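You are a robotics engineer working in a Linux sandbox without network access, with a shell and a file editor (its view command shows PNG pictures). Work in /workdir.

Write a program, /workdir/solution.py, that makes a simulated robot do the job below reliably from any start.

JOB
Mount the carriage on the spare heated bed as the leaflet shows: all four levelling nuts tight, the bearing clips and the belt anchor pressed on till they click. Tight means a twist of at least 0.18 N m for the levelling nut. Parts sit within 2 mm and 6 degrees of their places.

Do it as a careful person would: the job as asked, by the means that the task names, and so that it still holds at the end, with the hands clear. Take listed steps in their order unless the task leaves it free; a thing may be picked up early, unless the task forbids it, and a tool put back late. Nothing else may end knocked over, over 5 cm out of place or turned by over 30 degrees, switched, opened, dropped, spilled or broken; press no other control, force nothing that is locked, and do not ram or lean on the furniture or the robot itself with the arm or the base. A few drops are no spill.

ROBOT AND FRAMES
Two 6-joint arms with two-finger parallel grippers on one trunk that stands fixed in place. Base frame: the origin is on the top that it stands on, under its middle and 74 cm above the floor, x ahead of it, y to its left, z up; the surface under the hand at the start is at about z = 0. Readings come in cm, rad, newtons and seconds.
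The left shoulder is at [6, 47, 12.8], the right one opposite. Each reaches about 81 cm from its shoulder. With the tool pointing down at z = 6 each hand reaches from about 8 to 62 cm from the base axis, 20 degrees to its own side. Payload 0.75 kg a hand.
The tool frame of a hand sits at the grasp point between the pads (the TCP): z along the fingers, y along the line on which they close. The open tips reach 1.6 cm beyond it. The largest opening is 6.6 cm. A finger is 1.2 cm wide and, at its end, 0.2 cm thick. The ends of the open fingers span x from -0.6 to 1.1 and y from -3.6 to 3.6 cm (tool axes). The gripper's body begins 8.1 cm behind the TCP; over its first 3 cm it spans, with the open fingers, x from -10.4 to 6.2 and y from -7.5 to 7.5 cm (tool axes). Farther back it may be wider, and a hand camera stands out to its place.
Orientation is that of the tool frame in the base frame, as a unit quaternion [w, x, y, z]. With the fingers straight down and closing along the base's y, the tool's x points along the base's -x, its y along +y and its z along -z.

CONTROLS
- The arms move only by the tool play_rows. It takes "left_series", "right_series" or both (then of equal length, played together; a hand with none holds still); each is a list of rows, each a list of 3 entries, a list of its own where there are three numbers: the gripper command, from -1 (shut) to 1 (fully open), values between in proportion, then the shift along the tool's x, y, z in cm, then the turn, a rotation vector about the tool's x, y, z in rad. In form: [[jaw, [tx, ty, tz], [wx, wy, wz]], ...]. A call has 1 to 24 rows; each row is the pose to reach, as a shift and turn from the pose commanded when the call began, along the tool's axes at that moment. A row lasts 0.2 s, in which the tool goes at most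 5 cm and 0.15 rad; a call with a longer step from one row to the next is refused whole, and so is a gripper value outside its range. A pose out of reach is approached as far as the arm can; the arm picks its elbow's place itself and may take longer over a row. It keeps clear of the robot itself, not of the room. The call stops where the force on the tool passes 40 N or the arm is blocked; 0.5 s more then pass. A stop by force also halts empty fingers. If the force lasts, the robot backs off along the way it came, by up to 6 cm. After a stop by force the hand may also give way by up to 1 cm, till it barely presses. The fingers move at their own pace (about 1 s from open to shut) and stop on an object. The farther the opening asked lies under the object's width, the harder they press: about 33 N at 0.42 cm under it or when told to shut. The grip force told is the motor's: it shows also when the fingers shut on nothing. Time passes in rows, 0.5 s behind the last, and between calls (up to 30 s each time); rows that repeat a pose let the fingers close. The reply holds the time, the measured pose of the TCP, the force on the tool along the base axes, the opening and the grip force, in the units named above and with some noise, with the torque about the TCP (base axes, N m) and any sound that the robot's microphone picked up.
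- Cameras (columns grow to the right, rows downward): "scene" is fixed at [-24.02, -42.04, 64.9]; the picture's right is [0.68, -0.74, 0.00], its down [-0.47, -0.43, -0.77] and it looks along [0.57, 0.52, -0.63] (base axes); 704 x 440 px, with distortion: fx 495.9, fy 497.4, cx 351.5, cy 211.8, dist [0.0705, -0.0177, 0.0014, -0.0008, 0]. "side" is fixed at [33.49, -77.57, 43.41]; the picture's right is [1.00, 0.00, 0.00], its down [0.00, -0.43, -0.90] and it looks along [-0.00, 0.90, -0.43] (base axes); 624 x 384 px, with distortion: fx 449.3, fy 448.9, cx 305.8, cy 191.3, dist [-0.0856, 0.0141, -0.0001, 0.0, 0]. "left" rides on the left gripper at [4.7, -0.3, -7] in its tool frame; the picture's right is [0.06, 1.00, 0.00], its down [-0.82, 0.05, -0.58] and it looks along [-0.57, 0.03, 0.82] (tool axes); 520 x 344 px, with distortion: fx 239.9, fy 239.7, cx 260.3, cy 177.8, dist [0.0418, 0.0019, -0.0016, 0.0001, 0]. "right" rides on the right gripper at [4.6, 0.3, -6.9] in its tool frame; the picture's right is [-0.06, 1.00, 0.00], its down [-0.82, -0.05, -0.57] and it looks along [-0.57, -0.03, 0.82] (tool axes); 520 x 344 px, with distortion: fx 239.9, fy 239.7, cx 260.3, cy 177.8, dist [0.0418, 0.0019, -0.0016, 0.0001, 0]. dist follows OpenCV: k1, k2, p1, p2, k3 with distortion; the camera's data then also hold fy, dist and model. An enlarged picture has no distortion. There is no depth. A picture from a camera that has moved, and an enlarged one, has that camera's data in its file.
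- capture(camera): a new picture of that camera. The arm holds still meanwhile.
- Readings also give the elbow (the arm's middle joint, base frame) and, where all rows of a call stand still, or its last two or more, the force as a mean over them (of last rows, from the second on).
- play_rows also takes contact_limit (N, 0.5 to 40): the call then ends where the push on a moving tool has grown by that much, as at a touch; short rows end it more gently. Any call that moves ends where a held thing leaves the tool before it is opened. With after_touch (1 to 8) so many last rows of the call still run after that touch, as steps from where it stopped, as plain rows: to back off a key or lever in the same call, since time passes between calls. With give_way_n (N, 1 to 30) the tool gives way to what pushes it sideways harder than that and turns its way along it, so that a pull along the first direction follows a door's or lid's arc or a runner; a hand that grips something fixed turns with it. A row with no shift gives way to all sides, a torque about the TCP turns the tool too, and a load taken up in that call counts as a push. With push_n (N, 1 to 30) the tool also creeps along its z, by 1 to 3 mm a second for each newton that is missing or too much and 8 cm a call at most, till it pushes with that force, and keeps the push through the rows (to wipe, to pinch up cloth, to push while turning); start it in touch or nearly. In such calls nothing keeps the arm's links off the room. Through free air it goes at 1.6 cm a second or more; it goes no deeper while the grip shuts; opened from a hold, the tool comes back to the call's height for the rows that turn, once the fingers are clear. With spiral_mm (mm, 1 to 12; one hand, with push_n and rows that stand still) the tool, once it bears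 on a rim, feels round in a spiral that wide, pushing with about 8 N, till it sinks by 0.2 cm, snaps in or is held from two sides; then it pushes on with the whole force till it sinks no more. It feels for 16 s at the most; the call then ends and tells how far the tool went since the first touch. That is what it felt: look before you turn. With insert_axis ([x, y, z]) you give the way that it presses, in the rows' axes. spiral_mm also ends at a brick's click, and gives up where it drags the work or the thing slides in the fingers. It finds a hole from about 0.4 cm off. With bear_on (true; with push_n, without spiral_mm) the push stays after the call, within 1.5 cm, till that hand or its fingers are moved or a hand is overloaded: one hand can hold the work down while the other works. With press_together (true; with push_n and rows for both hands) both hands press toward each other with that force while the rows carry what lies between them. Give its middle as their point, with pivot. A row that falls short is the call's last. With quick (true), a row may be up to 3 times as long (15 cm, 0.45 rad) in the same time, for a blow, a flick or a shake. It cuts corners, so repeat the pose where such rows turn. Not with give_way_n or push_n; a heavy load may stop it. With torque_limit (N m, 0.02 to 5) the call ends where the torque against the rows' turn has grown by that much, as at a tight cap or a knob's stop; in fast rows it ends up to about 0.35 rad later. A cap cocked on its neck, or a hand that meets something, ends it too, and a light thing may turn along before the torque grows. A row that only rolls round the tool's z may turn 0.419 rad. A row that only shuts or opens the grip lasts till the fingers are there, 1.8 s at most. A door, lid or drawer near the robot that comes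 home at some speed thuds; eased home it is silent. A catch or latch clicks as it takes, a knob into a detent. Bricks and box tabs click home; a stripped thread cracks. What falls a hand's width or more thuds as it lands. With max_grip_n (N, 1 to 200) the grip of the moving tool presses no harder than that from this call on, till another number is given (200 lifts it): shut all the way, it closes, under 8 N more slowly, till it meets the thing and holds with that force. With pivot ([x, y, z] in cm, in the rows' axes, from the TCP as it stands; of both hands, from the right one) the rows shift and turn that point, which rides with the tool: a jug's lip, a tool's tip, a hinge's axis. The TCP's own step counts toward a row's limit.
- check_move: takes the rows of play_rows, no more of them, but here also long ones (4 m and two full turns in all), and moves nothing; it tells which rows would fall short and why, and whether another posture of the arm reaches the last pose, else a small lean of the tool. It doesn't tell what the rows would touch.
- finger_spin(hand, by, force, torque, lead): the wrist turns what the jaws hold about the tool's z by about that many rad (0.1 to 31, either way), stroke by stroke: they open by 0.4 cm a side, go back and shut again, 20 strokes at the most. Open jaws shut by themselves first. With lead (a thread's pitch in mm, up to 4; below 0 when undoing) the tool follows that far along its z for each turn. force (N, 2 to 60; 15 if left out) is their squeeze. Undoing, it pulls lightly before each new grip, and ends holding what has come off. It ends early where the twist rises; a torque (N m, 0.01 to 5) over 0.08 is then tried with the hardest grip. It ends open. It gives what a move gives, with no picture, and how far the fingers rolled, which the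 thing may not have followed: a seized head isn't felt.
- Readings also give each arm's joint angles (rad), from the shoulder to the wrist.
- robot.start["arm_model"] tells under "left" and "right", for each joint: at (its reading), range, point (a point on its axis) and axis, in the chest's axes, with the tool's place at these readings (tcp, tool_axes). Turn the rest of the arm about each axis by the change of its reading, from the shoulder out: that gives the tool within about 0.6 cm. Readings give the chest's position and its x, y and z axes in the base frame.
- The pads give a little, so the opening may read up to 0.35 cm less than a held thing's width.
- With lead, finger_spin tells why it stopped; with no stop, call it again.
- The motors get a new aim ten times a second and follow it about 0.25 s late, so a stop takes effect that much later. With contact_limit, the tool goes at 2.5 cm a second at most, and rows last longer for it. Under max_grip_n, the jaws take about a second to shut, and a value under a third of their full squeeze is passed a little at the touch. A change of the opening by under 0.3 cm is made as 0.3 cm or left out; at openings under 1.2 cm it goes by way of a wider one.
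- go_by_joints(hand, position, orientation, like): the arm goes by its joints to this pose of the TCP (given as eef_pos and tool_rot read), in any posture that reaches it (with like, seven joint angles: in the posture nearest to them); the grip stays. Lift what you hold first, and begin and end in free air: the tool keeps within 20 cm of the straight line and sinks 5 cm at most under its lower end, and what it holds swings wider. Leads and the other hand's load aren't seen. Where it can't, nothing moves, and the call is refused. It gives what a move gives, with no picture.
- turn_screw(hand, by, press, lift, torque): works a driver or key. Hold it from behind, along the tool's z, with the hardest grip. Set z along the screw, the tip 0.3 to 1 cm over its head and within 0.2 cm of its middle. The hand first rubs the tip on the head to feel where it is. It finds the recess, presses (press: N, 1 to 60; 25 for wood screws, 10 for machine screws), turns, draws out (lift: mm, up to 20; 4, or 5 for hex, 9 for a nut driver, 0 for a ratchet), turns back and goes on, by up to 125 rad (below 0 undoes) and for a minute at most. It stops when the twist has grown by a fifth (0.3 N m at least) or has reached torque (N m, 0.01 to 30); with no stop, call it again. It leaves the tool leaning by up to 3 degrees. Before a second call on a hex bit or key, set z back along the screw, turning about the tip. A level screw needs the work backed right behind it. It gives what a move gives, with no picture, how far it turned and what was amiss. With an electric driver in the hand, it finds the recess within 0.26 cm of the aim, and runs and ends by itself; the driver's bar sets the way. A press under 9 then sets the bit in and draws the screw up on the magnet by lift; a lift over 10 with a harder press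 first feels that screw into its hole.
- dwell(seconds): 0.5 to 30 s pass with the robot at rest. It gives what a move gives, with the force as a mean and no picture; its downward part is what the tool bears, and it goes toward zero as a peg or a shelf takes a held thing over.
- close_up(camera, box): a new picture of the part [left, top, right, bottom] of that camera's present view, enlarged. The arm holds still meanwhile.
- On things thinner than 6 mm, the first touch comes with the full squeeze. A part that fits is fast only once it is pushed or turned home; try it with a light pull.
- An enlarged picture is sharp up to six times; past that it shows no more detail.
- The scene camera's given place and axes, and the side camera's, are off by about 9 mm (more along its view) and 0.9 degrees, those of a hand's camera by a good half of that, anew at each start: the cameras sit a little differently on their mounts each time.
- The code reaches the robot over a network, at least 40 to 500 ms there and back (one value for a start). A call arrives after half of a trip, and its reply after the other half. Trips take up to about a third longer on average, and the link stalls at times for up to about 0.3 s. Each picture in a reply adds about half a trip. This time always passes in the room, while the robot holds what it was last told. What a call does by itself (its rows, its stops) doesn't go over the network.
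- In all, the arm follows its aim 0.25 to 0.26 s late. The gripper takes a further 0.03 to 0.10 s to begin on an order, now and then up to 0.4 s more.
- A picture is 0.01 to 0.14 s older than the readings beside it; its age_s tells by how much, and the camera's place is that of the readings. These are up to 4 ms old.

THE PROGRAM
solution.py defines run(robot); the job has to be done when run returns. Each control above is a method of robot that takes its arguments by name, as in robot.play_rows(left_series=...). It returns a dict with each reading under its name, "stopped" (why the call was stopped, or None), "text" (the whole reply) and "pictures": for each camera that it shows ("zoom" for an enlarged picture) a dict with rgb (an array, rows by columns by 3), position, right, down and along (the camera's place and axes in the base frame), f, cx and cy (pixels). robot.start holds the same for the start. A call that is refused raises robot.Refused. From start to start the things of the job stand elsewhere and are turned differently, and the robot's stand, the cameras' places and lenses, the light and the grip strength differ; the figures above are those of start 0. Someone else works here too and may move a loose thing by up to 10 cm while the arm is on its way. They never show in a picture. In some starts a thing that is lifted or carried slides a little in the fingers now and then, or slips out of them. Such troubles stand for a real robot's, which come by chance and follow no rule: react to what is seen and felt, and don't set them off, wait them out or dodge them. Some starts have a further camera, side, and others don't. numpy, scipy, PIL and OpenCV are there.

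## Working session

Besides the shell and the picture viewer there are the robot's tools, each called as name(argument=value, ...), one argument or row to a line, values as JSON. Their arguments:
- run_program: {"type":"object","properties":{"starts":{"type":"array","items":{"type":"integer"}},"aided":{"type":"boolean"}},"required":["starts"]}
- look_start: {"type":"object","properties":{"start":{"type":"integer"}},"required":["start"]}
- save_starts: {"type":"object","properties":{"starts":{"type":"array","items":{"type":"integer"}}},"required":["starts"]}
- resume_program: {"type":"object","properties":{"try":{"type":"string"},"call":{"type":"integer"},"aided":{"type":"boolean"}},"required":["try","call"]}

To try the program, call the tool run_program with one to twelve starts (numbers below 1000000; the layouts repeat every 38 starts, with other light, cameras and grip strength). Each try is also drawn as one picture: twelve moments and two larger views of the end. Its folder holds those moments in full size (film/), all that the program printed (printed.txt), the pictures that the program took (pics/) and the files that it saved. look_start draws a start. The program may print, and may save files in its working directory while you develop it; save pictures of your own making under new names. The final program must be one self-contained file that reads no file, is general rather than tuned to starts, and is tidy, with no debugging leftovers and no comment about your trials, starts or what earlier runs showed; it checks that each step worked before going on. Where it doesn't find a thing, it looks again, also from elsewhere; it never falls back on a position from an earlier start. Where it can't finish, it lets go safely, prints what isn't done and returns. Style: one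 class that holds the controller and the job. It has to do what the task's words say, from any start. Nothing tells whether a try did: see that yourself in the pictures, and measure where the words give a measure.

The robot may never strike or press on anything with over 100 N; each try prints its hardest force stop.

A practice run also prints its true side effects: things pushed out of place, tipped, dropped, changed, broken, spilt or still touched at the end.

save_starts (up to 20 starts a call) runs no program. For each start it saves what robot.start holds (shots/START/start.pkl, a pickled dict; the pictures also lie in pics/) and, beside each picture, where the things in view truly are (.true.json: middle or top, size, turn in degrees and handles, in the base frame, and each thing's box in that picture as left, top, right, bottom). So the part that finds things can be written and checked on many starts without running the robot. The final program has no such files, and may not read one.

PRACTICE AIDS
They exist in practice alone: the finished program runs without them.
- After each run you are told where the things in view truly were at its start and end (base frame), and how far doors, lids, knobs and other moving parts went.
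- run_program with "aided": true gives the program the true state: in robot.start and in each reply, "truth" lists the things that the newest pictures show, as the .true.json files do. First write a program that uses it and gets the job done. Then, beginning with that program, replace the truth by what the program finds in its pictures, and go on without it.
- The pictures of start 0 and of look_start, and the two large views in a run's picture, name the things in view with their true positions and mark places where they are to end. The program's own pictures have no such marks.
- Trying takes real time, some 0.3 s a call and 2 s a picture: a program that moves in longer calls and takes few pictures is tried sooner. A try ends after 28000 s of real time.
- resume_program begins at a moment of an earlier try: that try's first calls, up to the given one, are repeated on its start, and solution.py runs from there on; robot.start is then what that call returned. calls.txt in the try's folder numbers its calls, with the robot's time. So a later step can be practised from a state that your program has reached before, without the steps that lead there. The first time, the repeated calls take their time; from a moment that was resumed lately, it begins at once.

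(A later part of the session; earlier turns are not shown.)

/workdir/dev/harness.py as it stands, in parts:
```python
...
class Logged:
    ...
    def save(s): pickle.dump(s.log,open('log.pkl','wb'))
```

```bash
cd /workdir; sed -n 150,200p src/c_vision.py; grep -n "edges" src/*.py dev/*.py mk.sh | head -40
```

```text
    strength = (change * marks.contrast[:, None]).sum(2)
    weight = np.tile(np.exp(-0.5 * (steps[4:-4] / reach) ** 2), (len(pixels), 1))
    for name in ("spacer", "nut", "clip", "anchor"):
        rim = (marks.inner == MATERIALS.index(name)) & (marks.inner != marks.outer)
        if rim.any():
            distances = hue_distances(view, profile[rim])
            lead = np.delete(distances, HUES.index(name), -1).min(-1) - distances[..., HUES.index(name)]
            member = np.clip(0.5 + lead / 0.3, 0, 1)
            strength[rim] = length(change[rim])
            weight[rim] *= np.clip(2 * (member[:, :-8] - member[:, 8:]), 0, 1)
    # The black plate ends where red begins, be it in the shade; a step from one red to another is a shadow's edge.
    over_bed = (marks.inner == MATERIALS.index("black")) & (marks.outer == MATERIALS.index("bed"))
    red, green = np.moveaxis(profile[over_bed, :-8, :2], -1, 0)
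    strength[over_bed] = np.maximum(change[over_bed, :, 1], 0) - change[over_bed, :, 0]
    weight[over_bed] *= np.clip(1.5 - 5 * (red - green) / (red + green + 20), 0, 1)
    before, peak, after = strength[:, :-2], strength[:, 1:-1], strength[:, 2:]
    merit = np.where((peak >= before) & (peak > after), peak * weight[:, 1:-1], 0)
    best = np.arange(len(pixels)), merit.argmax(1)
    bend = np.minimum(before[best] - 2 * peak[best] + after[best], -1e-6)
    found = pixels + (steps[5:-5][best[1]] + 0.25 * (before[best] - after[best]) / bend)[:, None] * normal
    visible = shows(view, pixels)
    edges = Record(points=marks.points, pixels=found, normal=normal, inner=marks.inner)
    return subset(edges, visible & shows(view, found) & (merit[best] > 3)), visible.sum()


def edge_errors(view, frame, edges):
    return ((project(view, frame, edges.points) - edges.pixels) * edges.normal).sum(1)


def track(view, marks_from, prior, spread, reaches=(6, 3, 2), start=None):
    """Fits a pose to a picture by its outline. The spread tells how sure the prior is, in its own axes."""
    frame, stiffness = prior if start is None else start, np.diag(1 / np.array(spread, float) ** 2)
    for reach in reaches:
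        marks = marks_from(frame)
        edges, visible = find_edges(view, frame, marks, reach) if len(marks.points) else (marks, 0)
        if len(edges.points) < 6:
            return Record(pose=prior, score=0, count=0)
        slopes = jacobian(lambda step: edge_errors(view, frame @ twist(step), edges), np.zeros(6))
        errors, step = edge_errors(view, frame, edges), np.zeros(6)
        for rounds in range(1, 7):
            scale = max(reach / 2 / rounds, 0.6)
            weights = 1 / (1 + ((errors + slopes @ step) / scale) ** 2) ** 2
            information = slopes.T @ (weights[:, None] * slopes)
            pull = slopes.T @ (weights * errors) + stiffness @ untwist(inv(prior) @ frame)
            step = -np.linalg.solve(information + stiffness, pull)
        frame = frame @ twist(step)
    count = (np.abs(edge_errors(view, frame, edges)) < max(1, view.focal[0] / 500)).sum()
    return Record(pose=frame, score=count / visible, count=count, information=information, edges=edges)


def track_shape(view, body, prior, spread, reaches=(6, 3, 2), start=None):
src/b_shapes.py:91:    """Faces and edges of some solids. Those of the backdrop only hide them or lie behind them."""
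src/c_vision.py:114:    """Marks, some pixels apart, on those edges of a shape that show as a clean step in colour."""
src/c_vision.py:119:    edges = np.flatnonzero((front[solid, first] != front[solid, second]) | (front[solid, first] & crease))
src/c_vision.py:120:    starts, ways = body.starts[edges], body.ends[edges] - body.starts[edges]
src/c_vision.py:123:    starts, ways, solid = (np.repeat(values, counts, 0) for values in (starts, ways, solid[edges]))
src/c_vision.py:140:def find_edges(view, frame, marks, reach):
src/c_vision.py:171:    edges = Record(points=marks.points, pixels=found, normal=normal, inner=marks.inner)
src/c_vision.py:172:    return subset(edges, visible & shows(view, found) & (merit[best] > 3)), visible.sum()
src/c_vision.py:175:def edge_errors(view, frame, edges):
src/c_vision.py:176:    return ((project(view, frame, edges.points) - edges.pixels) * edges.normal).sum(1)
src/c_vision.py:184:        edges, visible = find_edges(view, frame, marks, reach) if len(marks.points) else (marks, 0)
src/c_vision.py:185:        if len(edges.points) < 6:
src/c_vision.py:187:        slopes = jacobian(lambda step: edge_errors(view, frame @ twist(step), edges), np.zeros(6))
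src/c_vision.py:188:        errors, step = edge_errors(view, frame, edges), np.zeros(6)
src/c_vision.py:196:    count = (np.abs(edge_errors(view, frame, edges)) < max(1, view.focal[0] / 500)).sum()
src/c_vision.py:197:    return Record(pose=frame, score=count / visible, count=count, information=information, edges=edges)
src/c_vision.py:285:    """Fits the bed, first to the border of its red face and then by all its edges. Gives None if it doesn't fit."""
src/d_control.py:42:# Its rounded edges make a held clip look so much farther from the camera's side of the hand than it is.
dev/att.py:19:    for col,edges in ((1,(-1,.1,.2,.3,.4,.5,1)),(3,np.r_[0,np.percentile(b[:,3],[10,30,50,70,90]),9])):
dev/att.py:20:        print('   ',' | '.join('<%.2f: %d %.1f'%(hi,m.sum(),np.minimum(b[m,0],14).mean() if m.any() else 0) for lo,hi in zip(edges,edges[1:]) for m in [(b[:,col]>=lo)&(b[:,col]<hi)]))
dev/dims.py:30:            P=f.edges.points;d=length(np.cross(P[:,None]-body.starts,unit(body.ends-body.starts)))+10*(((P[:,None]-body.starts)*(P[:,None]-body.ends)).sum(2)>0);e=d.argmin(1)
dev/dims.py:36:                o+=[((project(v,T,P)-f.edges.pixels)*f.edges.normal).sum(1),untwist(inv(f0)@T)/[.5,.5,.015,.002,.002,.3]]
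dev/hts.py:17:k=sys.argv[2];A=R[k];lo,hi=float(sys.argv[3]),float(sys.argv[4]);edges=np.arange(lo,hi,.05)
dev/hts.py:18:print('      ',' '.join('%4.2f'%e for e in edges[:-1]))
dev/hts.py:22:    print('%4s %4s'%(name,tag),' '.join('%4d'%x for x in np.histogram(np.clip(v,lo,edges[-1]-.01),edges)[0]),'sd %.3f'%np.std(v) if v else '')
dev/job.py:265:    """Faces and edges of some solids. Those of the backdrop only hide them or lie behind them."""
dev/job.py:476:    """Marks, some pixels apart, on those edges of a shape that show as a clean step in colour."""
dev/job.py:481:    edges = np.flatnonzero((front[solid, first] != front[solid, second]) | (front[solid, first] & crease))
dev/job.py:482:    starts, ways = body.starts[edges], body.ends[edges] - body.starts[edges]
dev/job.py:485:    starts, ways, solid = (np.repeat(values, counts, 0) for values in (starts, ways, solid[edges]))
dev/job.py:502:def find_edges(view, frame, marks, reach):
dev/job.py:533:    edges = Record(points=marks.points, pixels=found, normal=normal, inner=marks.inner)
dev/job.py:534:    return subset(edges, visible & shows(view, found) & (merit[best] > 3)), visible.sum()
dev/job.py:537:def edge_errors(view, frame, edges):
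dev/job.py:538:    return ((project(view, frame, edges.points) - edges.pixels) * edges.normal).sum(1)
dev/job.py:546:        edges, visible = find_edges(view, frame, marks, reach) if len(marks.points) else (marks, 0)
dev/job.py:547:        if len(edges.points) < 6:
dev/job.py:549:        slopes = jacobian(lambda step: edge_errors(view, frame @ twist(step), edges), np.zeros(6))
dev/job.py:550:        errors, step = edge_errors(view, frame, edges), np.zeros(6)
dev/job.py:558:    count = (np.abs(edge_errors(view, frame, edges)) < max(1, view.focal[0] / 500)).sum()
```

```bash
cd /workdir; sed -i 's/, information=information, edges=edges)/, information=information)/' src/c_vision.py; grep -n "\.edges\|information" src/*.py mk.sh | head -20; ./clean.sh; cp solution.py solution_clean_a.py; python - <<'E'
import ast,sys
src=open('/workdir/solution.py').read()
t=ast.parse(src)
print([n.name for n in t.body if isinstance(n,ast.ClassDef)])
print([ (n.lineno) for n in ast.walk(t) if isinstance(n,ast.Call) and getattr(n.func,'id','')=='print'])
E
python -m pyflakes solution.py 2>&1 | head
```

```text
src/c_vision.py:192:            information = slopes.T @ (weights[:, None] * slopes)
src/c_vision.py:194:            step = -np.linalg.solve(information + stiffness, pull)
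src/c_vision.py:197:    return Record(pose=frame, score=count / visible, count=count, information=information)
src/d_control.py:383:            arm.fingers = Record(seen=inv(view.pose) @ fit.pose, weights=self.whitening(fit.information, 0.005))
src/d_control.py:387:    def whitening(information, floor, noise=0):
src/d_control.py:389:        spread = inv(information / 2 + 1e-6 * np.eye(6)) + np.diag([floor] * 3 + [floor / 30] * 3) ** 2 + noise
src/d_control.py:402:            weights = self.whitening(fit.information, 0.01, wobble @ wobble.T)
2035 solution.py
['Assembler']
[2030, 2019]
python3.13: No module named pyflakes
```

run_program(
  starts=[302,303,304,305,306,307,308,309,310,311,312,313],
)

```text
start 302: the program ran to its end; ended at 2654 s after 1855 calls; force stops 1, the hardest at 40 N; side effects: none; picture: runs/061_start302/film.png
truly, at the start (base frame, cm): bed carriage middle [49.4, 42.8, 1.7], turned -17.0 degrees; silicone spacer middle [32.0, -30.5, 0.9], turned 134.0 degrees; linear bearing middle [17.0, 5.2, 0.7], turned 176.0 degrees; silicone spacer middle [30.3, -24.0, 0.9], turned -73.0 degrees; linear bearing middle [18.8, -16.2, 0.7], turned -176.0 degrees; silicone spacer middle [18.9, -31.2, 0.9], turned -27.0 degrees; linear bearing middle [54.1, -27.4, 0.7], turned -83.0 degrees; silicone spacer middle [20.6, 0.6, 0.9], turned 117.0 degrees; linear bearing middle [27.8, -33.2, 0.7], turned 35.0 degrees; levelling nut middle [50.8, 18.0, 0.5], turned 42.0 degrees; levelling nut middle [29.4, -10.5, 0.5], turned 24.0 degrees; levelling nut middle [43.8, -15.1, 0.5], turned -179.0 degrees; levelling nut middle [51.5, 4.3, 0.5], turned -136.0 degrees; bearing clip middle [48.1, -3.2, 1.0], turned 24.0 degrees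; bearing clip middle [41.9, -24.8, 1.0], turned 18.0 degrees; bearing clip middle [14.9, -1.7, 1.0], turned 63.0 degrees
truly, at the end (base frame, cm): bed carriage middle [34.7, 8.1, 3.5], turned -90.0 degrees; silicone spacer middle [42.3, -1.9, 2.0], turned -158.0 degrees; linear bearing middle [38.1, 2.9, 4.0], turned -90.0 degrees; silicone spacer middle [42.2, 18.0, 2.0], turned -98.0 degrees; linear bearing middle [38.1, 13.3, 4.0], turned -90.0 degrees; silicone spacer middle [27.3, -1.9, 2.0], turned -7.0 degrees; linear bearing middle [31.3, 2.9, 4.1], turned -90.0 degrees; silicone spacer middle [27.2, 18.0, 2.0], turned 158.0 degrees; linear bearing middle [31.3, 13.3, 4.0], turned 90.0 degrees; levelling nut middle [27.2, 18.0, 3.8], turned 31.0 degrees; levelling nut middle [27.3, -2.0, 3.8], turned -13.0 degrees; levelling nut middle [42.3, -1.9, 3.8], turned -178.0 degrees; levelling nut middle [42.2, 18.1, 3.8], turned 97.0 degrees; bearing clip middle [38.1, 13.3, 4.3], turned -90.0 degrees; bearing clip middle [31.3, 13.3, 4.3], turned 90.0 degrees; bearing clip middle [38.1, 2.9, 4.3], turned -90.0 degrees

start 303: the program ran to its end; ended at 2896 s after 1625 calls; force stops 0; side effects: none; picture: runs/061_start303/film.png
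truly, at the start (base frame, cm): bed carriage middle [37.4, 40.5, 1.8], turned 93.0 degrees; silicone spacer middle [19.7, 6.8, 0.9], turned -172.0 degrees; linear bearing middle [46.1, -17.1, 0.7], turned 108.0 degrees; silicone spacer middle [41.1, -15.7, 0.9], turned 49.0 degrees; linear bearing middle [30.6, -7.5, 0.7], turned 73.0 degrees; silicone spacer middle [9.2, -6.4, 0.9], turned 22.0 degrees; linear bearing middle [19.6, 14.6, 0.7], turned -55.0 degrees; silicone spacer middle [16.5, -15.1, 0.9], turned -149.0 degrees; linear bearing middle [47.8, 1.1, 0.7], turned -111.0 degrees; levelling nut middle [54.2, -11.2, 0.5], turned -68.0 degrees; levelling nut middle [19.9, -3.0, 0.5], turned -120.0 degrees; levelling nut middle [48.7, 7.3, 0.5], turned 43.0 degrees; levelling nut middle [51.5, -24.4, 0.5], turned 71.0 degrees; bearing clip middle [54.0, -18.2, 1.0], turned 124.0 degrees; bearing clip middle [43.0, -22.5, 1.0], turned 131.0 degrees; bearing clip middle [60.8, -25.4, 1.0], turned 177.0 degrees
truly, at the end (base frame, cm): bed carriage middle [34.8, 8.1, 3.5], turned 90.0 degrees; silicone spacer middle [42.3, -1.9, 2.0], turned -157.0 degrees; linear bearing middle [31.3, 2.9, 4.0], turned 90.0 degrees; silicone spacer middle [42.3, 18.0, 2.0], turned 36.0 degrees; linear bearing middle [31.3, 13.3, 4.0], turned 90.0 degrees; silicone spacer middle [27.2, 18.0, 2.0], turned 6.0 degrees; linear bearing middle [38.2, 2.9, 4.0], turned 90.0 degrees; silicone spacer middle [27.3, -2.0, 2.0], turned -162.0 degrees; linear bearing middle [38.1, 13.3, 4.0], turned -90.0 degrees; levelling nut middle [42.2, 18.0, 3.8], turned 36.0 degrees; levelling nut middle [42.2, -2.0, 3.8], turned -162.0 degrees; levelling nut middle [27.2, 18.0, 3.8], turned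 -7.0 degrees; levelling nut middle [27.2, -2.0, 3.8], turned 73.0 degrees; bearing clip middle [31.4, 2.9, 4.3], turned 90.0 degrees; bearing clip middle [38.2, 2.9, 4.3], turned 90.0 degrees; bearing clip middle [38.2, 13.3, 4.3], turned 90.0 degrees

start 304: the program ran to its end; ended at 3004 s after 1646 calls; force stops 0; side effects: none; picture: runs/061_start304/film.png
truly, at the start (base frame, cm): bed carriage middle [35.9, 36.7, 1.9], turned 180.0 degrees; silicone spacer middle [19.2, -1.1, 0.9], turned 89.0 degrees; linear bearing middle [22.8, -21.1, 0.7], turned 86.0 degrees; silicone spacer middle [45.9, -17.6, 0.9], turned 175.0 degrees; linear bearing middle [41.6, -12.2, 0.7], turned 26.0 degrees; silicone spacer middle [8.8, -14.0, 0.9], turned -115.0 degrees; linear bearing middle [48.3, 18.5, 0.7], turned -29.0 degrees; silicone spacer middle [23.2, -14.0, 0.9], turned -141.0 degrees; linear bearing middle [55.9, -11.7, 0.7], turned 67.0 degrees; levelling nut middle [48.4, 0.2, 0.5], turned -101.0 degrees; levelling nut middle [21.1, -31.1, 0.5], turned 8.0 degrees; levelling nut middle [54.4, -17.6, 0.5], turned 127.0 degrees; levelling nut middle [46.4, -23.8, 0.5], turned -53.0 degrees; bearing clip middle [17.3, 3.2, 1.0], turned -65.0 degrees; bearing clip middle [22.3, -7.3, 1.0], turned -76.0 degrees; bearing clip middle [19.1, -16.5, 1.0], turned -76.0 degrees
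truly, at the end (base frame, cm): bed carriage middle [34.7, 8.1, 3.5], turned 90.0 degrees; silicone spacer middle [27.2, 18.1, 2.0], turned 96.0 degrees; linear bearing middle [31.3, 2.9, 4.0], turned 90.0 degrees; silicone spacer middle [27.3, -1.9, 2.0], turned -178.0 degrees; linear bearing middle [38.1, 2.9, 4.0], turned 90.0 degrees; silicone spacer middle [42.3, -1.9, 2.0], turned -111.0 degrees; linear bearing middle [31.3, 13.4, 4.0], turned -90.0 degrees; silicone spacer middle [42.2, 18.1, 2.0], turned 173.0 degrees; linear bearing middle [38.0, 13.4, 4.0], turned 90.0 degrees; levelling nut middle [27.2, 18.1, 3.8], turned -102.0 degrees; levelling nut middle [27.2, -1.9, 3.8], turned -37.0 degrees; levelling nut middle [42.2, 18.1, 3.8], turned 77.0 degrees; levelling nut middle [42.2, -1.9, 3.8], turned -27.0 degrees; bearing clip middle [38.1, 2.9, 4.3], turned -90.0 degrees; bearing clip middle [31.3, 13.3, 4.3], turned -90.0 degrees; bearing clip middle [31.3, 2.9, 4.3], turned -90.0 degrees

start 305: the program ran to its end; ended at 3268 s after 1986 calls; force stops 0; side effects: none; picture: runs/061_start305/film.png
truly, at the start (base frame, cm): bed carriage middle [41.1, 37.9, 1.3], turned 92.0 degrees; silicone spacer middle [42.6, -1.7, 0.9], turned 0.0 degrees; linear bearing middle [37.9, -8.1, 0.7], turned -169.0 degrees; silicone spacer middle [39.9, -15.3, 0.9], turned -25.0 degrees; linear bearing middle [16.4, 11.4, 0.7], turned 78.0 degrees; silicone spacer middle [28.8, -2.1, 0.9], turned 156.0 degrees; linear bearing middle [6.7, -15.5, 0.7], turned -92.0 degrees; silicone spacer middle [33.6, -28.5, 0.9], turned -42.0 degrees; linear bearing middle [39.2, -20.3, 0.7], turned 164.0 degrees; levelling nut middle [8.2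, -10.9, 0.5], turned 112.0 degrees; levelling nut middle [10.2, 11.6, 0.5], turned -96.0 degrees; levelling nut middle [22.1, -5.2, 0.5], turned 152.0 degrees; levelling nut middle [42.6, -7.3, 0.5], turned -177.0 degrees; bearing clip middle [52.6, -19.3, 1.0], turned -154.0 degrees; bearing clip middle [46.4, -0.7, 1.0], turned -75.0 degrees; bearing clip middle [27.2, -27.4, 1.0], turned 28.0 degrees
truly, at the end (base frame, cm): bed carriage middle [29.7, 13.1, 3.5], turned -90.0 degrees; silicone spacer middle [22.2, 23.0, 2.0], turned -22.0 degrees; linear bearing middle [26.3, 18.4, 4.0], turned -90.0 degrees; silicone spacer middle [37.2, 23.1, 2.0], turned -54.0 degrees; linear bearing middle [33.1, 7.9, 4.0], turned -90.0 degrees; silicone spacer middle [37.2, 3.0, 2.0], turned -179.0 degrees; linear bearing middle [33.1, 18.4, 4.0], turned -90.0 degrees; silicone spacer middle [22.3, 3.1, 2.0], turned -7.0 degrees; linear bearing middle [26.3, 7.9, 4.0], turned -90.0 degrees; levelling nut middle [22.2, 3.1, 3.8], turned 29.0 degrees; levelling nut middle [37.2, 23.1, 3.8], turned -169.0 degrees; levelling nut middle [22.2, 23.1, 3.8], turned 135.0 degrees; levelling nut middle [37.2, 3.1, 3.8], turned 168.0 degrees; bearing clip middle [26.3, 7.9, 4.3], turned -90.0 degrees; bearing clip middle [33.1, 18.3, 4.3], turned -90.0 degrees; bearing clip middle [26.3, 18.3, 4.3], turned 90.0 degrees

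start 306: the program ran to its end; ended at 2749 s after 1625 calls; force stops 0; side effects: none; picture: runs/061_start306/film.png
truly, at the start (base frame, cm): bed carriage middle [29.7, 44.6, 1.9], turned 158.0 degrees; silicone spacer middle [30.6, -3.2, 0.9], turned -92.0 degrees; linear bearing middle [25.7, -22.5, 0.7], turned 39.0 degrees; silicone spacer middle [47.1, -7.9, 0.9], turned -166.0 degrees; linear bearing middle [11.9, -27.6, 0.7], turned 15.0 degrees; silicone spacer middle [24.8, -7.8, 0.9], turned -118.0 degrees; linear bearing middle [2.5, -22.3, 0.7], turned -100.0 degrees; silicone spacer middle [25.9, -26.9, 0.9], turned 26.0 degrees; linear bearing middle [42.7, 10.5, 0.7], turned 150.0 degrees; levelling nut middle [40.0, -8.4, 0.5], turned 132.0 degrees; levelling nut middle [31.4, -26.7, 0.5], turned -116.0 degrees; levelling nut middle [47.0, 4.9, 0.5], turned -158.0 degrees; levelling nut middle [41.9, -15.8, 0.5], turned 168.0 degrees; bearing clip middle [36.9, -21.0, 1.0], turned -161.0 degrees; bearing clip middle [9.1, 5.8, 1.0], turned 102.0 degrees; bearing clip middle [15.3, -3.9, 1.0], turned 111.0 degrees
truly, at the end (base frame, cm): bed carriage middle [29.7, 13.1, 3.5], turned 90.0 degrees; silicone spacer middle [37.2, 3.1, 2.0], turned -83.0 degrees; linear bearing middle [26.3, 7.9, 4.0], turned 90.0 degrees; silicone spacer middle [37.2, 23.1, 2.0], turned 173.0 degrees; linear bearing middle [33.0, 18.4, 4.0], turned 90.0 degrees; silicone spacer middle [22.2, 23.0, 2.0], turned -158.0 degrees; linear bearing middle [26.3, 18.4, 4.0], turned -90.0 degrees; silicone spacer middle [22.2, 3.0, 2.0], turned 38.0 degrees; linear bearing middle [33.1, 8.0, 4.0], turned -90.0 degrees; levelling nut middle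 [37.2, 3.1, 3.8], turned 132.0 degrees; levelling nut middle [37.2, 23.1, 3.8], turned -167.0 degrees; levelling nut middle [22.2, 23.1, 3.8], turned 167.0 degrees; levelling nut middle [22.2, 3.1, 3.8], turned 132.0 degrees; bearing clip middle [26.3, 7.9, 4.3], turned -90.0 degrees; bearing clip middle [33.1, 18.3, 4.3], turned 90.0 degrees; bearing clip middle [33.1, 7.9, 4.3], turned 90.0 degrees

start 307: the program ran to its end; ended at 2411 s after 1629 calls; force stops 0; side effects: none; picture: runs/061_start307/film.png
truly, at the start (base frame, cm): bed carriage middle [35.4, 41.1, 1.9], turned 136.0 degrees; silicone spacer middle [50.8, -14.3, 0.9], turned -128.0 degrees; linear bearing middle [18.7, 12.9, 0.7], turned 5.0 degrees; silicone spacer middle [49.9, -35.7, 0.9], turned -125.0 degrees; linear bearing middle [28.6, -13.6, 0.7], turned 18.0 degrees; silicone spacer middle [26.4, -20.2, 0.9], turned 85.0 degrees; linear bearing middle [4.8, -18.8, 0.7], turned 168.0 degrees; silicone spacer middle [24.0, -8.0, 0.9], turned -145.0 degrees; linear bearing middle [14.5, -7.2, 0.7], turned 6.0 degrees; levelling nut middle [49.9, 4.7, 0.5], turned 66.0 degrees; levelling nut middle [48.2, 21.2, 0.5], turned -77.0 degrees; levelling nut middle [43.0, -12.8, 0.5], turned -66.0 degrees; levelling nut middle [49.6, -7.4, 0.5], turned 84.0 degrees; bearing clip middle [39.5, -24.7, 1.0], turned -5.0 degrees; bearing clip middle [19.9, -16.8, 1.0], turned -103.0 degrees; bearing clip middle [61.5, -14.3, 1.0], turned -30.0 degrees
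truly, at the end (base frame, cm): bed carriage middle [34.7, 8.1, 3.5], turned 90.0 degrees; silicone spacer middle [42.2, 18.0, 2.0], turned -103.0 degrees; linear bearing middle [31.2, 13.3, 4.0], turned -90.0 degrees; linear bearing middle [31.2, 2.8, 4.0], turned 90.0 degrees; silicone spacer middle [27.2, -2.0, 2.0], turned 99.0 degrees; linear bearing middle [38.0, 13.3, 4.0], turned 90.0 degrees; silicone spacer middle [42.3, -2.0, 2.0], turned -113.0 degrees; linear bearing middle [38.1, 2.8, 4.0], turned 90.0 degrees; levelling nut middle [42.2, 18.0, 3.8], turned -40.0 degrees; levelling nut middle [27.2, 18.0, 3.8], turned -133.0 degrees; levelling nut middle [42.2, -2.0, 3.8], turned -51.0 degrees; levelling nut middle [27.2, -2.0, 3.8], turned 88.0 degrees; bearing clip middle [31.3, 13.3, 4.3], turned 90.0 degrees; bearing clip middle [31.3, 2.9, 4.3], turned -90.0 degrees; bearing clip middle [38.1, 13.3, 4.3], turned -90.0 degrees; bearing clip middle [38.1, 2.9, 4.3], turned 90.0 degrees

start 308: the program ran to its end; ended at 2601 s after 1734 calls; force stops 0; side effects: none; picture: runs/061_start308/film.png
truly, at the start (base frame, cm): bed carriage middle [29.1, 41.6, 1.5], turned 165.0 degrees; silicone spacer middle [13.8, 7.4, 0.9], turned -135.0 degrees; linear bearing middle [27.4, -14.4, 0.7], turned 135.0 degrees; silicone spacer middle [18.9, 6.2, 0.9], turned 130.0 degrees; linear bearing middle [47.2, -7.4, 0.7], turned -159.0 degrees; silicone spacer middle [17.5, -25.8, 0.9], turned -17.0 degrees; linear bearing middle [21.6, -16.9, 0.7], turned -44.0 degrees; silicone spacer middle [46.1, -25.2, 0.9], turned 97.0 degrees; linear bearing middle [52.5, 0.8, 0.7], turned -25.0 degrees; levelling nut middle [44.8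, -15.6, 0.5], turned -22.0 degrees; levelling nut middle [17.7, 17.1, 0.5], turned -131.0 degrees; levelling nut middle [6.9, -12.5, 0.5], turned 23.0 degrees; levelling nut middle [51.9, -26.2, 0.5], turned 155.0 degrees; bearing clip middle [64.9, -19.3, 1.0], turned 165.0 degrees; bearing clip middle [48.5, 15.6, 1.0], turned -146.0 degrees; bearing clip middle [25.5, -8.5, 1.0], turned 125.0 degrees
truly, at the end (base frame, cm): bed carriage middle [34.7, 8.1, 3.5], turned 90.0 degrees; silicone spacer middle [27.3, 18.1, 2.0], turned -129.0 degrees; linear bearing middle [31.2, 13.4, 4.0], turned 90.0 degrees; silicone spacer middle [42.2, 18.1, 2.0], turned 82.0 degrees; linear bearing middle [31.3, 2.9, 4.0], turned -91.0 degrees; silicone spacer middle [27.3, -2.0, 2.0], turned -5.0 degrees; linear bearing middle [38.0, 2.9, 4.0], turned 90.0 degrees; silicone spacer middle [42.2, -1.9, 2.0], turned 157.0 degrees; linear bearing middle [38.0, 13.4, 4.0], turned -90.0 degrees; levelling nut middle [42.2, 18.1, 3.8], turned -65.0 degrees; levelling nut middle [27.2, 18.1, 3.8], turned -146.0 degrees; levelling nut middle [42.2, -1.9, 3.8], turned -22.0 degrees; levelling nut middle [27.2, -1.9, 3.8], turned 153.0 degrees; bearing clip middle [38.1, 13.3, 4.3], turned -90.0 degrees; bearing clip middle [38.1, 2.9, 4.3], turned 90.0 degrees; bearing clip middle [31.3, 13.3, 4.3], turned 90.0 degrees

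start 309: the program ran to its end; ended at 2314 s after 1411 calls; force stops 0; side effects: none; picture: runs/061_start309/film.png
truly, at the start (base frame, cm): bed carriage middle [28.6, 55.2, 1.8], turned 32.0 degrees; silicone spacer middle [25.3, -11.2, 0.9], turned 2.0 degrees; linear bearing middle [20.6, -7.7, 0.7], turned 94.0 degrees; silicone spacer middle [21.3, -2.5, 0.9], turned 163.0 degrees; linear bearing middle [40.8, 2.6, 0.7], turned -171.0 degrees; silicone spacer middle [24.9, -5.2, 0.9], turned -104.0 degrees; linear bearing middle [48.9, -19.2, 0.7], turned 32.0 degrees; silicone spacer middle [38.8, -21.7, 0.9], turned 6.0 degrees; linear bearing middle [8.7, -15.8, 0.7], turned -17.0 degrees; levelling nut middle [61.2, -10.2, 0.5], turned -121.0 degrees; levelling nut middle [41.4, -2.9, 0.5], turned 146.0 degrees; levelling nut middle [11.9, -22.6, 0.5], turned 144.0 degrees; levelling nut middle [44.5, 19.0, 0.5], turned -170.0 degrees; bearing clip middle [17.2, -11.6, 1.0], turned -11.0 degrees; bearing clip middle [35.6, 1.7, 1.0], turned 2.0 degrees; bearing clip middle [11.7, 13.2, 1.0], turned -64.0 degrees
truly, at the end (base frame, cm): bed carriage middle [29.7, 18.1, 3.5], turned 90.0 degrees; silicone spacer middle [22.2, 8.1, 2.0], turned -9.0 degrees; linear bearing middle [33.0, 12.9, 4.0], turned -90.0 degrees; silicone spacer middle [37.3, 8.0, 2.0], turned -8.0 degrees; linear bearing middle [26.2, 23.4, 4.0], turned 90.0 degrees; silicone spacer middle [22.3, 28.1, 2.0], turned -67.0 degrees; linear bearing middle [26.3, 12.9, 4.0], turned -90.0 degrees; silicone spacer middle [37.2, 28.1, 2.0], turned 28.0 degrees; linear bearing middle [33.0, 23.4, 4.0], turned -90.0 degrees; levelling nut middle [37.2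, 28.1, 3.8], turned -137.0 degrees; levelling nut middle [22.2, 28.1, 3.8], turned -67.0 degrees; levelling nut middle [22.2, 8.1, 3.8], turned 85.0 degrees; levelling nut middle [37.2, 8.1, 3.8], turned -34.0 degrees; bearing clip middle [33.1, 23.3, 4.3], turned -90.0 degrees; bearing clip middle [26.3, 23.3, 4.3], turned 90.0 degrees; bearing clip middle [26.3, 12.9, 4.3], turned 90.0 degrees

start 310: the program ran to its end; ended at 3014 s after 1544 calls; force stops 0; side effects: none; picture: runs/061_start310/film.png
truly, at the start (base frame, cm): bed carriage middle [34.2, 38.0, 1.9], turned 124.0 degrees; silicone spacer middle [22.7, 17.6, 0.9], turned 52.0 degrees; linear bearing middle [53.9, -23.8, 0.7], turned 61.0 degrees; silicone spacer middle [23.5, -10.2, 0.9], turned -13.0 degrees; linear bearing middle [49.1, 18.7, 0.7], turned 70.0 degrees; silicone spacer middle [22.9, -14.7, 0.9], turned 70.0 degrees; linear bearing middle [17.8, -6.5, 0.7], turned 21.0 degrees; silicone spacer middle [4.3, -12.5, 0.9], turned 179.0 degrees; linear bearing middle [50.2, -36.9, 0.7], turned -78.0 degrees; levelling nut middle [12.6, 7.4, 0.5], turned 178.0 degrees; levelling nut middle [43.7, -13.0, 0.5], turned 51.0 degrees; levelling nut middle [50.6, 9.4, 0.5], turned -50.0 degrees; levelling nut middle [50.9, -10.3, 0.5], turned 87.0 degrees; bearing clip middle [42.0, -19.5, 1.0], turned -135.0 degrees; bearing clip middle [48.5, 2.0, 1.0], turned 114.0 degrees; bearing clip middle [48.0, -30.9, 1.0], turned 107.0 degrees
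truly, at the end (base frame, cm): bed carriage middle [34.7, 8.0, 3.5], turned 90.0 degrees; silicone spacer middle [27.3, 18.0, 2.0], turned 6.0 degrees; linear bearing middle [38.1, 13.3, 4.0], turned 90.0 degrees; silicone spacer middle [27.2, -2.0, 2.0], turned -7.0 degrees; linear bearing middle [38.1, 2.9, 4.0], turned -90.0 degrees; silicone spacer middle [42.2, -2.0, 2.0], turned 111.0 degrees; linear bearing middle [31.3, 13.2, 4.0], turned 90.0 degrees; silicone spacer middle [42.2, 17.9, 2.0], turned 172.0 degrees; linear bearing middle [31.3, 2.8, 4.0], turned -90.0 degrees; levelling nut middle [27.2, 18.0, 3.8], turned 155.0 degrees; levelling nut middle [42.2, -2.0, 3.8], turned 66.0 degrees; levelling nut middle [42.2, 18.0, 3.8], turned -175.0 degrees; levelling nut middle [27.2, -2.0, 3.8], turned 70.0 degrees; bearing clip middle [31.3, 13.2, 4.3], turned 90.0 degrees; bearing clip middle [38.1, 13.2, 4.3], turned 90.0 degrees; bearing clip middle [38.1, 2.8, 4.3], turned 89.0 degrees

start 311: the program ran to its end; ended at 2572 s after 1582 calls; force stops 0; side effects: none; picture: runs/061_start311/film.png
truly, at the start (base frame, cm): bed carriage middle [33.5, 38.0, 1.9], turned -137.0 degrees; silicone spacer middle [30.3, -30.4, 0.9], turned -132.0 degrees; linear bearing middle [20.5, 13.8, 0.7], turned -170.0 degrees; silicone spacer middle [13.2, -31.2, 0.9], turned -85.0 degrees; linear bearing middle [54.1, -33.6, 0.7], turned 63.0 degrees; silicone spacer middle [12.6, 7.0, 0.9], turned 74.0 degrees; linear bearing middle [16.0, -0.1, 0.7], turned 83.0 degrees; silicone spacer middle [46.6, -14.1, 0.9], turned 169.0 degrees; linear bearing middle [27.8, -12.4, 0.7], turned -33.0 degrees; levelling nut middle [48.3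, 16.0, 0.5], turned 164.0 degrees; levelling nut middle [57.8, -21.0, 0.5], turned -74.0 degrees; levelling nut middle [50.1, -0.6, 0.5], turned 71.0 degrees; levelling nut middle [43.2, -21.1, 0.5], turned -6.0 degrees; bearing clip middle [42.4, -10.9, 1.0], turned -101.0 degrees; bearing clip middle [21.7, -23.5, 1.0], turned 40.0 degrees; bearing clip middle [51.2, -18.5, 1.0], turned -29.0 degrees
truly, at the end (base frame, cm): bed carriage middle [34.7, 8.1, 3.5], turned -90.0 degrees; silicone spacer middle [42.2, 18.0, 2.0], turned -143.0 degrees; linear bearing middle [31.3, 13.3, 4.0], turned 90.0 degrees; silicone spacer middle [27.2, -2.0, 2.0], turned -96.0 degrees; linear bearing middle [31.2, 2.8, 4.0], turned 90.0 degrees; silicone spacer middle [27.2, 17.9, 2.0], turned 116.0 degrees; linear bearing middle [38.0, 2.9, 4.0], turned -90.0 degrees; silicone spacer middle [42.2, -2.0, 2.0], turned -142.0 degrees; linear bearing middle [38.0, 13.3, 4.0], turned -90.0 degrees; levelling nut middle [27.2, 18.0, 3.8], turned 117.0 degrees; levelling nut middle [27.2, -2.0, 3.8], turned 39.0 degrees; levelling nut middle [42.2, 18.0, 3.8], turned 178.0 degrees; levelling nut middle [42.2, -2.0, 3.8], turned 11.0 degrees; bearing clip middle [31.3, 2.9, 4.3], turned -90.0 degrees; bearing clip middle [38.1, 13.3, 4.3], turned -90.0 degrees; bearing clip middle [31.3, 13.3, 4.3], turned 90.0 degrees

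start 312: the program ran to its end; ended at 2242 s after 1421 calls; force stops 0; side effects: none; picture: runs/061_start312/film.png
truly, at the start (base frame, cm): bed carriage middle [30.4, 51.7, 1.8], turned -124.0 degrees; silicone spacer middle [16.2, 27.7, 0.9], turned -167.0 degrees; linear bearing middle [44.0, 13.4, 0.7], turned 62.0 degrees; silicone spacer middle [42.3, 5.4, 0.9], turned 63.0 degrees; linear bearing middle [43.0, -7.0, 0.7], turned -33.0 degrees; silicone spacer middle [15.5, -7.5, 0.9], turned -36.0 degrees; linear bearing middle [19.4, -6.7, 0.7], turned 88.0 degrees; silicone spacer middle [22.8, 2.5, 0.9], turned -28.0 degrees; linear bearing middle [13.3, 20.9, 0.7], turned 42.0 degrees; levelling nut middle [25.2, -11.6, 0.5], turned -177.0 degrees; levelling nut middle [6.6, -16.9, 0.5], turned -177.0 degrees; levelling nut middle [50.0, -3.5, 0.5], turned 104.0 degrees; levelling nut middle [36.8, -14.5, 0.5], turned -174.0 degrees; bearing clip middle [12.3, -17.3, 1.0], turned -55.0 degrees; bearing clip middle [17.6, -18.1, 1.0], turned 3.0 degrees; bearing clip middle [52.0, -13.7, 1.0], turned -23.0 degrees
truly, at the end (base frame, cm): bed carriage middle [29.7, 18.1, 3.5], turned 90.0 degrees; silicone spacer middle [37.2, 28.1, 2.0], turned 160.0 degrees; linear bearing middle [26.2, 13.0, 4.0], turned -90.0 degrees; silicone spacer middle [37.2, 8.1, 2.0], turned -125.0 degrees; linear bearing middle [33.1, 23.4, 4.0], turned 90.0 degrees; silicone spacer middle [22.3, 8.0, 2.0], turned -36.0 degrees; linear bearing middle [33.0, 13.0, 4.0], turned -90.0 degrees; silicone spacer middle [22.2, 28.1, 2.0], turned -20.0 degrees; linear bearing middle [26.2, 23.3, 4.0], turned 90.0 degrees; levelling nut middle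 [22.2, 28.1, 3.8], turned 26.0 degrees; levelling nut middle [37.2, 8.1, 3.8], turned 165.0 degrees; levelling nut middle [37.2, 28.1, 3.8], turned 61.0 degrees; levelling nut middle [22.2, 8.1, 3.8], turned -175.0 degrees; bearing clip middle [33.1, 12.9, 4.3], turned -90.0 degrees; bearing clip middle [26.3, 12.9, 4.3], turned 90.0 degrees; bearing clip middle [26.3, 23.3, 4.3], turned 90.0 degrees

start 313: the program ran to its end; ended at 2593 s after 1685 calls; force stops 0; side effects: none; picture: runs/061_start313/film.png
truly, at the start (base frame, cm): bed carriage middle [40.5, 41.9, 1.8], turned -19.0 degrees; silicone spacer middle [42.2, -28.4, 0.9], turned 163.0 degrees; linear bearing middle [28.0, -24.7, 0.7], turned 48.0 degrees; silicone spacer middle [21.6, -0.5, 0.9], turned 162.0 degrees; linear bearing middle [19.0, -5.4, 0.7], turned -144.0 degrees; silicone spacer middle [27.8, -29.5, 0.9], turned 103.0 degrees; linear bearing middle [24.6, -18.7, 0.7], turned 29.0 degrees; silicone spacer middle [39.2, -7.6, 0.9], turned 21.0 degrees; linear bearing middle [31.7, -32.7, 0.7], turned 108.0 degrees; levelling nut middle [41.8, -13.2, 0.5], turned 13.0 degrees; levelling nut middle [28.3, -12.3, 0.5], turned 63.0 degrees; levelling nut middle [15.2, 0.5, 0.5], turned 40.0 degrees; levelling nut middle [52.8, -14.0, 0.5], turned -43.0 degrees; bearing clip middle [48.0, 3.6, 1.0], turned 47.0 degrees; bearing clip middle [54.4, 10.0, 1.0], turned 160.0 degrees; bearing clip middle [13.2, -15.8, 1.0], turned 36.0 degrees
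truly, at the end (base frame, cm): bed carriage middle [34.7, 8.1, 3.5], turned -90.0 degrees; silicone spacer middle [42.3, -1.9, 2.0], turned -158.0 degrees; linear bearing middle [31.2, 13.4, 4.0], turned 90.0 degrees; silicone spacer middle [27.2, 18.0, 2.0], turned -156.0 degrees; linear bearing middle [38.1, 3.0, 4.0], turned 90.0 degrees; silicone spacer middle [42.3, 18.1, 2.0], turned 82.0 degrees; linear bearing middle [31.3, 3.0, 4.0], turned 90.0 degrees; silicone spacer middle [27.3, -1.9, 2.0], turned 38.0 degrees; linear bearing middle [38.0, 13.4, 4.0], turned 90.0 degrees; levelling nut middle [42.2, -1.9, 3.8], turned 11.0 degrees; levelling nut middle [27.2, -1.9, 3.8], turned 30.0 degrees; levelling nut middle [27.2, 18.1, 3.8], turned 41.0 degrees; levelling nut middle [42.2, 18.1, 3.8], turned -71.0 degrees; bearing clip middle [31.3, 2.9, 4.3], turned 90.0 degrees; bearing clip middle [38.1, 13.3, 4.3], turned -90.0 degrees; bearing clip middle [31.3, 13.3, 4.3], turned 90.0 degrees
```

```bash
cd /workdir; for d in runs/061_start*; do echo "== $d"; cat $d/printed.txt; done; ls runs/061_start302 runs/061_start302/film; head -5 runs/061_start302/calls.txt; for d in runs/061_start*; do echo $d $(grep -c -i 'click' $d/calls.txt) $(grep -c -i 'thud' $d/calls.txt) $(grep -c -i 'left the tool\|slipp' $d/calls.txt); done
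```

```text
== runs/061_start302
== runs/061_start303
== runs/061_start304
== runs/061_start305
== runs/061_start306
== runs/061_start307
== runs/061_start308
== runs/061_start309
== runs/061_start310
== runs/061_start311
== runs/061_start312
== runs/061_start313
runs/061_start302:
calls.txt
film
film.png
pics
printed.txt
solution.py

runs/061_start302/film:
00_0s.png
01_84s.png
02_144s.png
03_276s.png
04_426s.png
05_720s.png
06_887s.png
07_1216s.png
08_1498s.png
09_2046s.png
10_2388s.png
11_2654s.png
1 0.8 s go_by_joints
2 1.5 s go_by_joints
3 5.9 s play_rows
4 8.3 s play_rows
5 8.3 s capture
runs/061_start302 0 0 0
runs/061_start303 0 0 0
runs/061_start304 0 0 0
runs/061_start305 0 0 0
runs/061_start306 0 0 0
runs/061_start307 0 0 0
runs/061_start308 0 0 0
runs/061_start309 0 0 0
runs/061_start310 0 0 0
runs/061_start311 0 0 0
runs/061_start312 0 0 0
runs/061_start313 0 0 0
```

View /workdir/runs/061_start307/film.png

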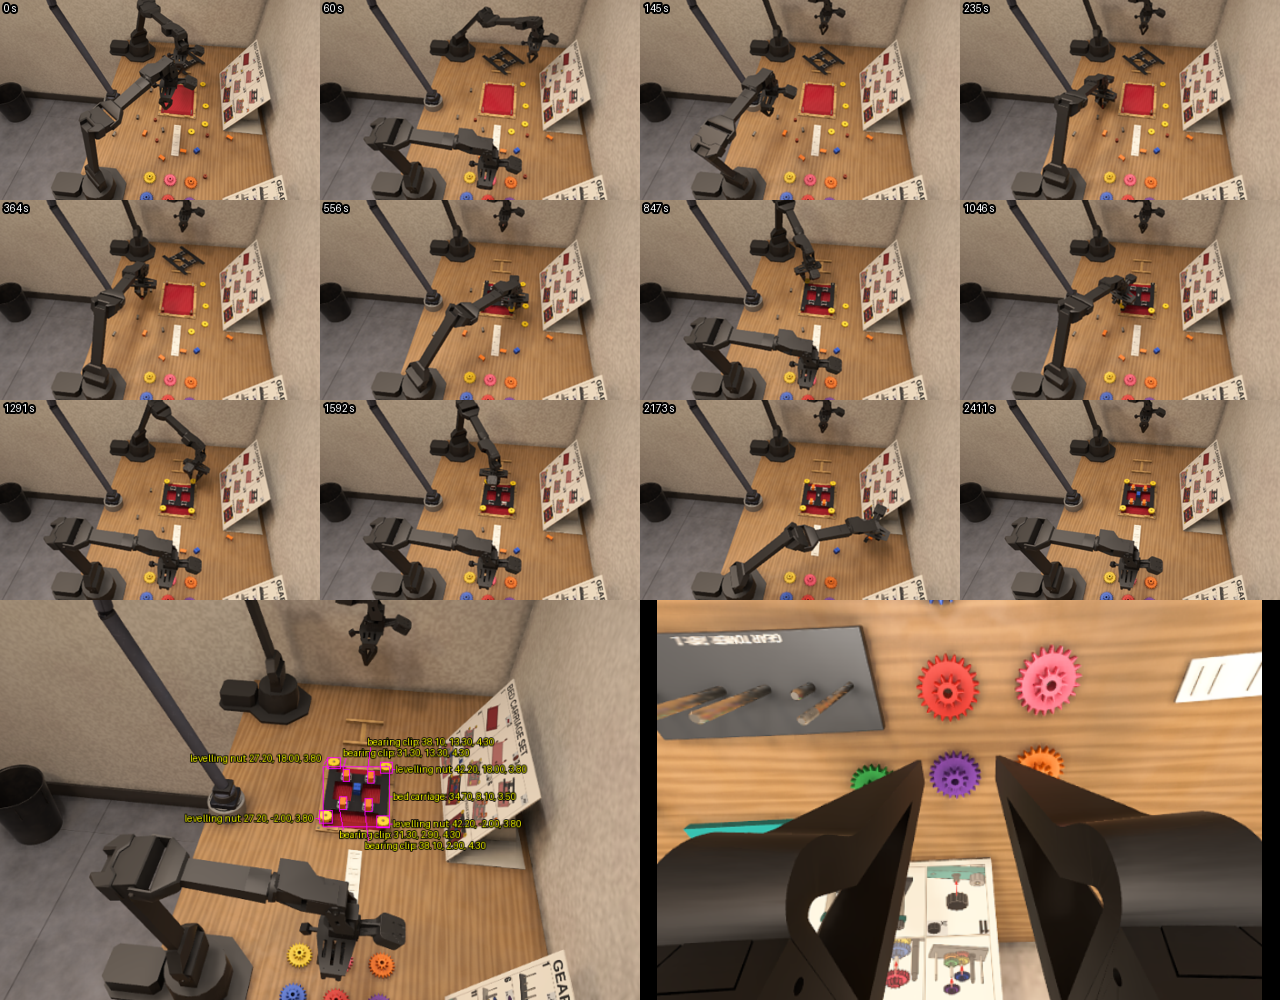

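```bash
cd /workdir; ls runs/061_start307/pics | tail -8; ls runs/061_start307/pics | wc -l; tail -12 runs/061_start307/calls.txt; cat dev/fs.py; tail -40 solution.py
```

```text
962_zoom.json
962_zoom.png
975_zoom.json
975_zoom.png
984_zoom.json
984_zoom.png
992_zoom.json
992_zoom.png
428
1618 2394.1 s play_rows
1619 2395.0 s play_rows
1620 2396.0 s play_rows
1621 2397.4 s play_rows
1622 2398.7 s play_rows
1623 2400.2 s play_rows
1624 2401.3 s play_rows
1625 2402.5 s play_rows
1626 2403.6 s play_rows
1627 2405.4 s play_rows
1628 2410.0 s play_rows
1629 2411.2 s play_rows
from off import *
a=sys.argv;n,s=int(a[1]),int(a[2]);calls=[int(x) for x in a[3].split(',')] if len(a)>3 else None
if calls is None: print([(e['n'],e['hand'][0]) for e in loadlog(n,s) if e.get('tag')=='look'])
else: fitsheet(n,s,calls,int(a[4]) if len(a)>4 else 2,float(a[5]) if len(a)>5 else 1.3,draw=len(a)<7)
        self.park("right")
        self.find_bed()
        views = []
        for hand in SIDE:
            self.calibrate(hand)
            self.adjust()
            views += self.survey(hand)
            if hand == "left":
                self.find_carriage()
        self.take_stock(views)

    def clear_hands(self):
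        """Sets down what the hands still hold, and takes them out of the way."""
        for hand, arm in sorted(self.arms.items(), key=lambda item: self.tool(item[0])[2, 3]):
            try:
                if arm.held:
                    self.line(hand, shift(z=3) @ self.tool(hand), speed=6)
                    self.put_down(hand, {})
                elif self.width(hand) > arm.opening + 0.5:
                    self.let_go(hand)
                self.park(hand)
            except (InterruptedError, self.robot.Refused) as trouble:
                arm.held = None
                print(f"The {hand} hand could not be cleared: {trouble}")

    def work(self):
        """Does the whole job, or as much of it as can be done, and ends with the hands clear."""
        try:
            self.prepare()
            for kind, seats in STEPS.items():
                for seat in seats:
                    self.mount_part(kind, seat)
        except (RuntimeError, ValueError, self.robot.Refused) as trouble:
            missing = [kind for kind, seats in STEPS.items() for _ in seats][len(self.mounted):]
            print(f"Not done: {trouble}. Still to be mounted: {', '.join(missing)}.")
        self.clear_hands()


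def run(robot):
    Assembler(robot).work()
```

```bash
cd /workdir; cat > dev/endsheet.py <<'E'
import sys,glob,os,re
from PIL import Image,ImageDraw
run=sys.argv[1]
ds=sorted(glob.glob(f'/workdir/runs/{run}_start*'))
W,H=400,300
sheet=Image.new('RGB',(W*4,H*((len(ds)+3)//4)))
for i,d in enumerate(ds):
    f=sorted(glob.glob(d+'/film/*.png'))[-1]
    im=Image.open(f).convert('RGB')
    import numpy as np
    a=np.asarray(im).astype(int)
    m=(a[...,0]>90)&(a[...,0]>2.6*a[...,1])&(a[...,2]>a[...,1]*0.9)
    m[:, :im.width//3]=0; m[int(im.height*.72):]=0; m[:, int(im.width*.68):]=0
    ys,xs=np.nonzero(m);cx,cy=np.median(xs),np.median(ys)
    r=im.width*0.11
    c=im.crop((int(cx-r),int(cy-r*.75),int(cx+r),int(cy+r*.75))).resize((W,H),Image.LANCZOS)
    ImageDraw.Draw(c).text((4,4),os.path.basename(d),fill='white')
    sheet.paste(c,(i%4*W,i//4*H))
sheet.save('/workdir/v/ends.png');print(im.size)
E
python dev/endsheet.py 061; for s in 302 307; do ls runs/061_start$s/pics/*.png | sed 's/.*\///' | sort -n | tail -8 | tr '\n' ' '; echo; done; grep -n "def mount_part" -A75 solution.py
```

```text
(640, 400)
1838_zoom.png 1857_zoom.png 1859_zoom.png 1890_zoom.png 1892_zoom.png 1908_left.png 1911_left.png 1912_zoom.png 
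1618_zoom.png 1648_zoom.png 1650_zoom.png 1665_left.png 1668_left.png 1669_zoom.png 1685_left.png 1686_zoom.png 
1980:    def mount_part(self, kind, seat):
1981-        for _ in range(6):
1982-            try:
1983-                if self.fit_part(self.fetch(kind, seat), seat):
1984-                    return
1985-            except InterruptedError as slip:
1986-                hand = next(hand for hand, arm in self.arms.items() if arm.held)
1987-                part = Record(kind=kind, pose=self.tool(hand) @ self.arms[hand].held.offset)
1988-                self.let_go(hand)
1989-                self.look_for(hand, part)
1990-        raise RuntimeError(f"a {kind} could not be fitted")
1991-
1992-    def prepare(self):
1993-        """Calibrates both arms and finds the parts."""
1994-        for hand in SIDE:
1995-            self.resync(hand)
1996-        self.park("right")
1997-        self.find_bed()
1998-        views = []
1999-        for hand in SIDE:
2000-            self.calibrate(hand)
2001-            self.adjust()
2002-            views += self.survey(hand)
2003-            if hand == "left":
2004-                self.find_carriage()
2005-        self.take_stock(views)
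2006-
2007-    def clear_hands(self):
2008-        """Sets down what the hands still hold, and takes them out of the way."""
2009-        for hand, arm in sorted(self.arms.items(), key=lambda item: self.tool(item[0])[2, 3]):
2010-            try:
2011-                if arm.held:
2012-                    self.line(hand, shift(z=3) @ self.tool(hand), speed=6)
2013-                    self.put_down(hand, {})
2014-                elif self.width(hand) > arm.opening + 0.5:
2015-                    self.let_go(hand)
2016-                self.park(hand)
2017-            except (InterruptedError, self.robot.Refused) as trouble:
2018-                arm.held = None
2019-                print(f"The {hand} hand could not be cleared: {trouble}")
2020-
2021-    def work(self):
2022-        """Does the whole job, or as much of it as can be done, and ends with the hands clear."""
2023-        try:
2024-            self.prepare()
2025-            for kind, seats in STEPS.items():
2026-                for seat in seats:
2027-                    self.mount_part(kind, seat)
2028-        except (RuntimeError, ValueError, self.robot.Refused) as trouble:
2029-            missing = [kind for kind, seats in STEPS.items() for _ in seats][len(self.mounted):]
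2030-            print(f"Not done: {trouble}. Still to be mounted: {', '.join(missing)}.")
2031-        self.clear_hands()
2032-
2033-
2034-def run(robot):
2035-    Assembler(robot).work()
```

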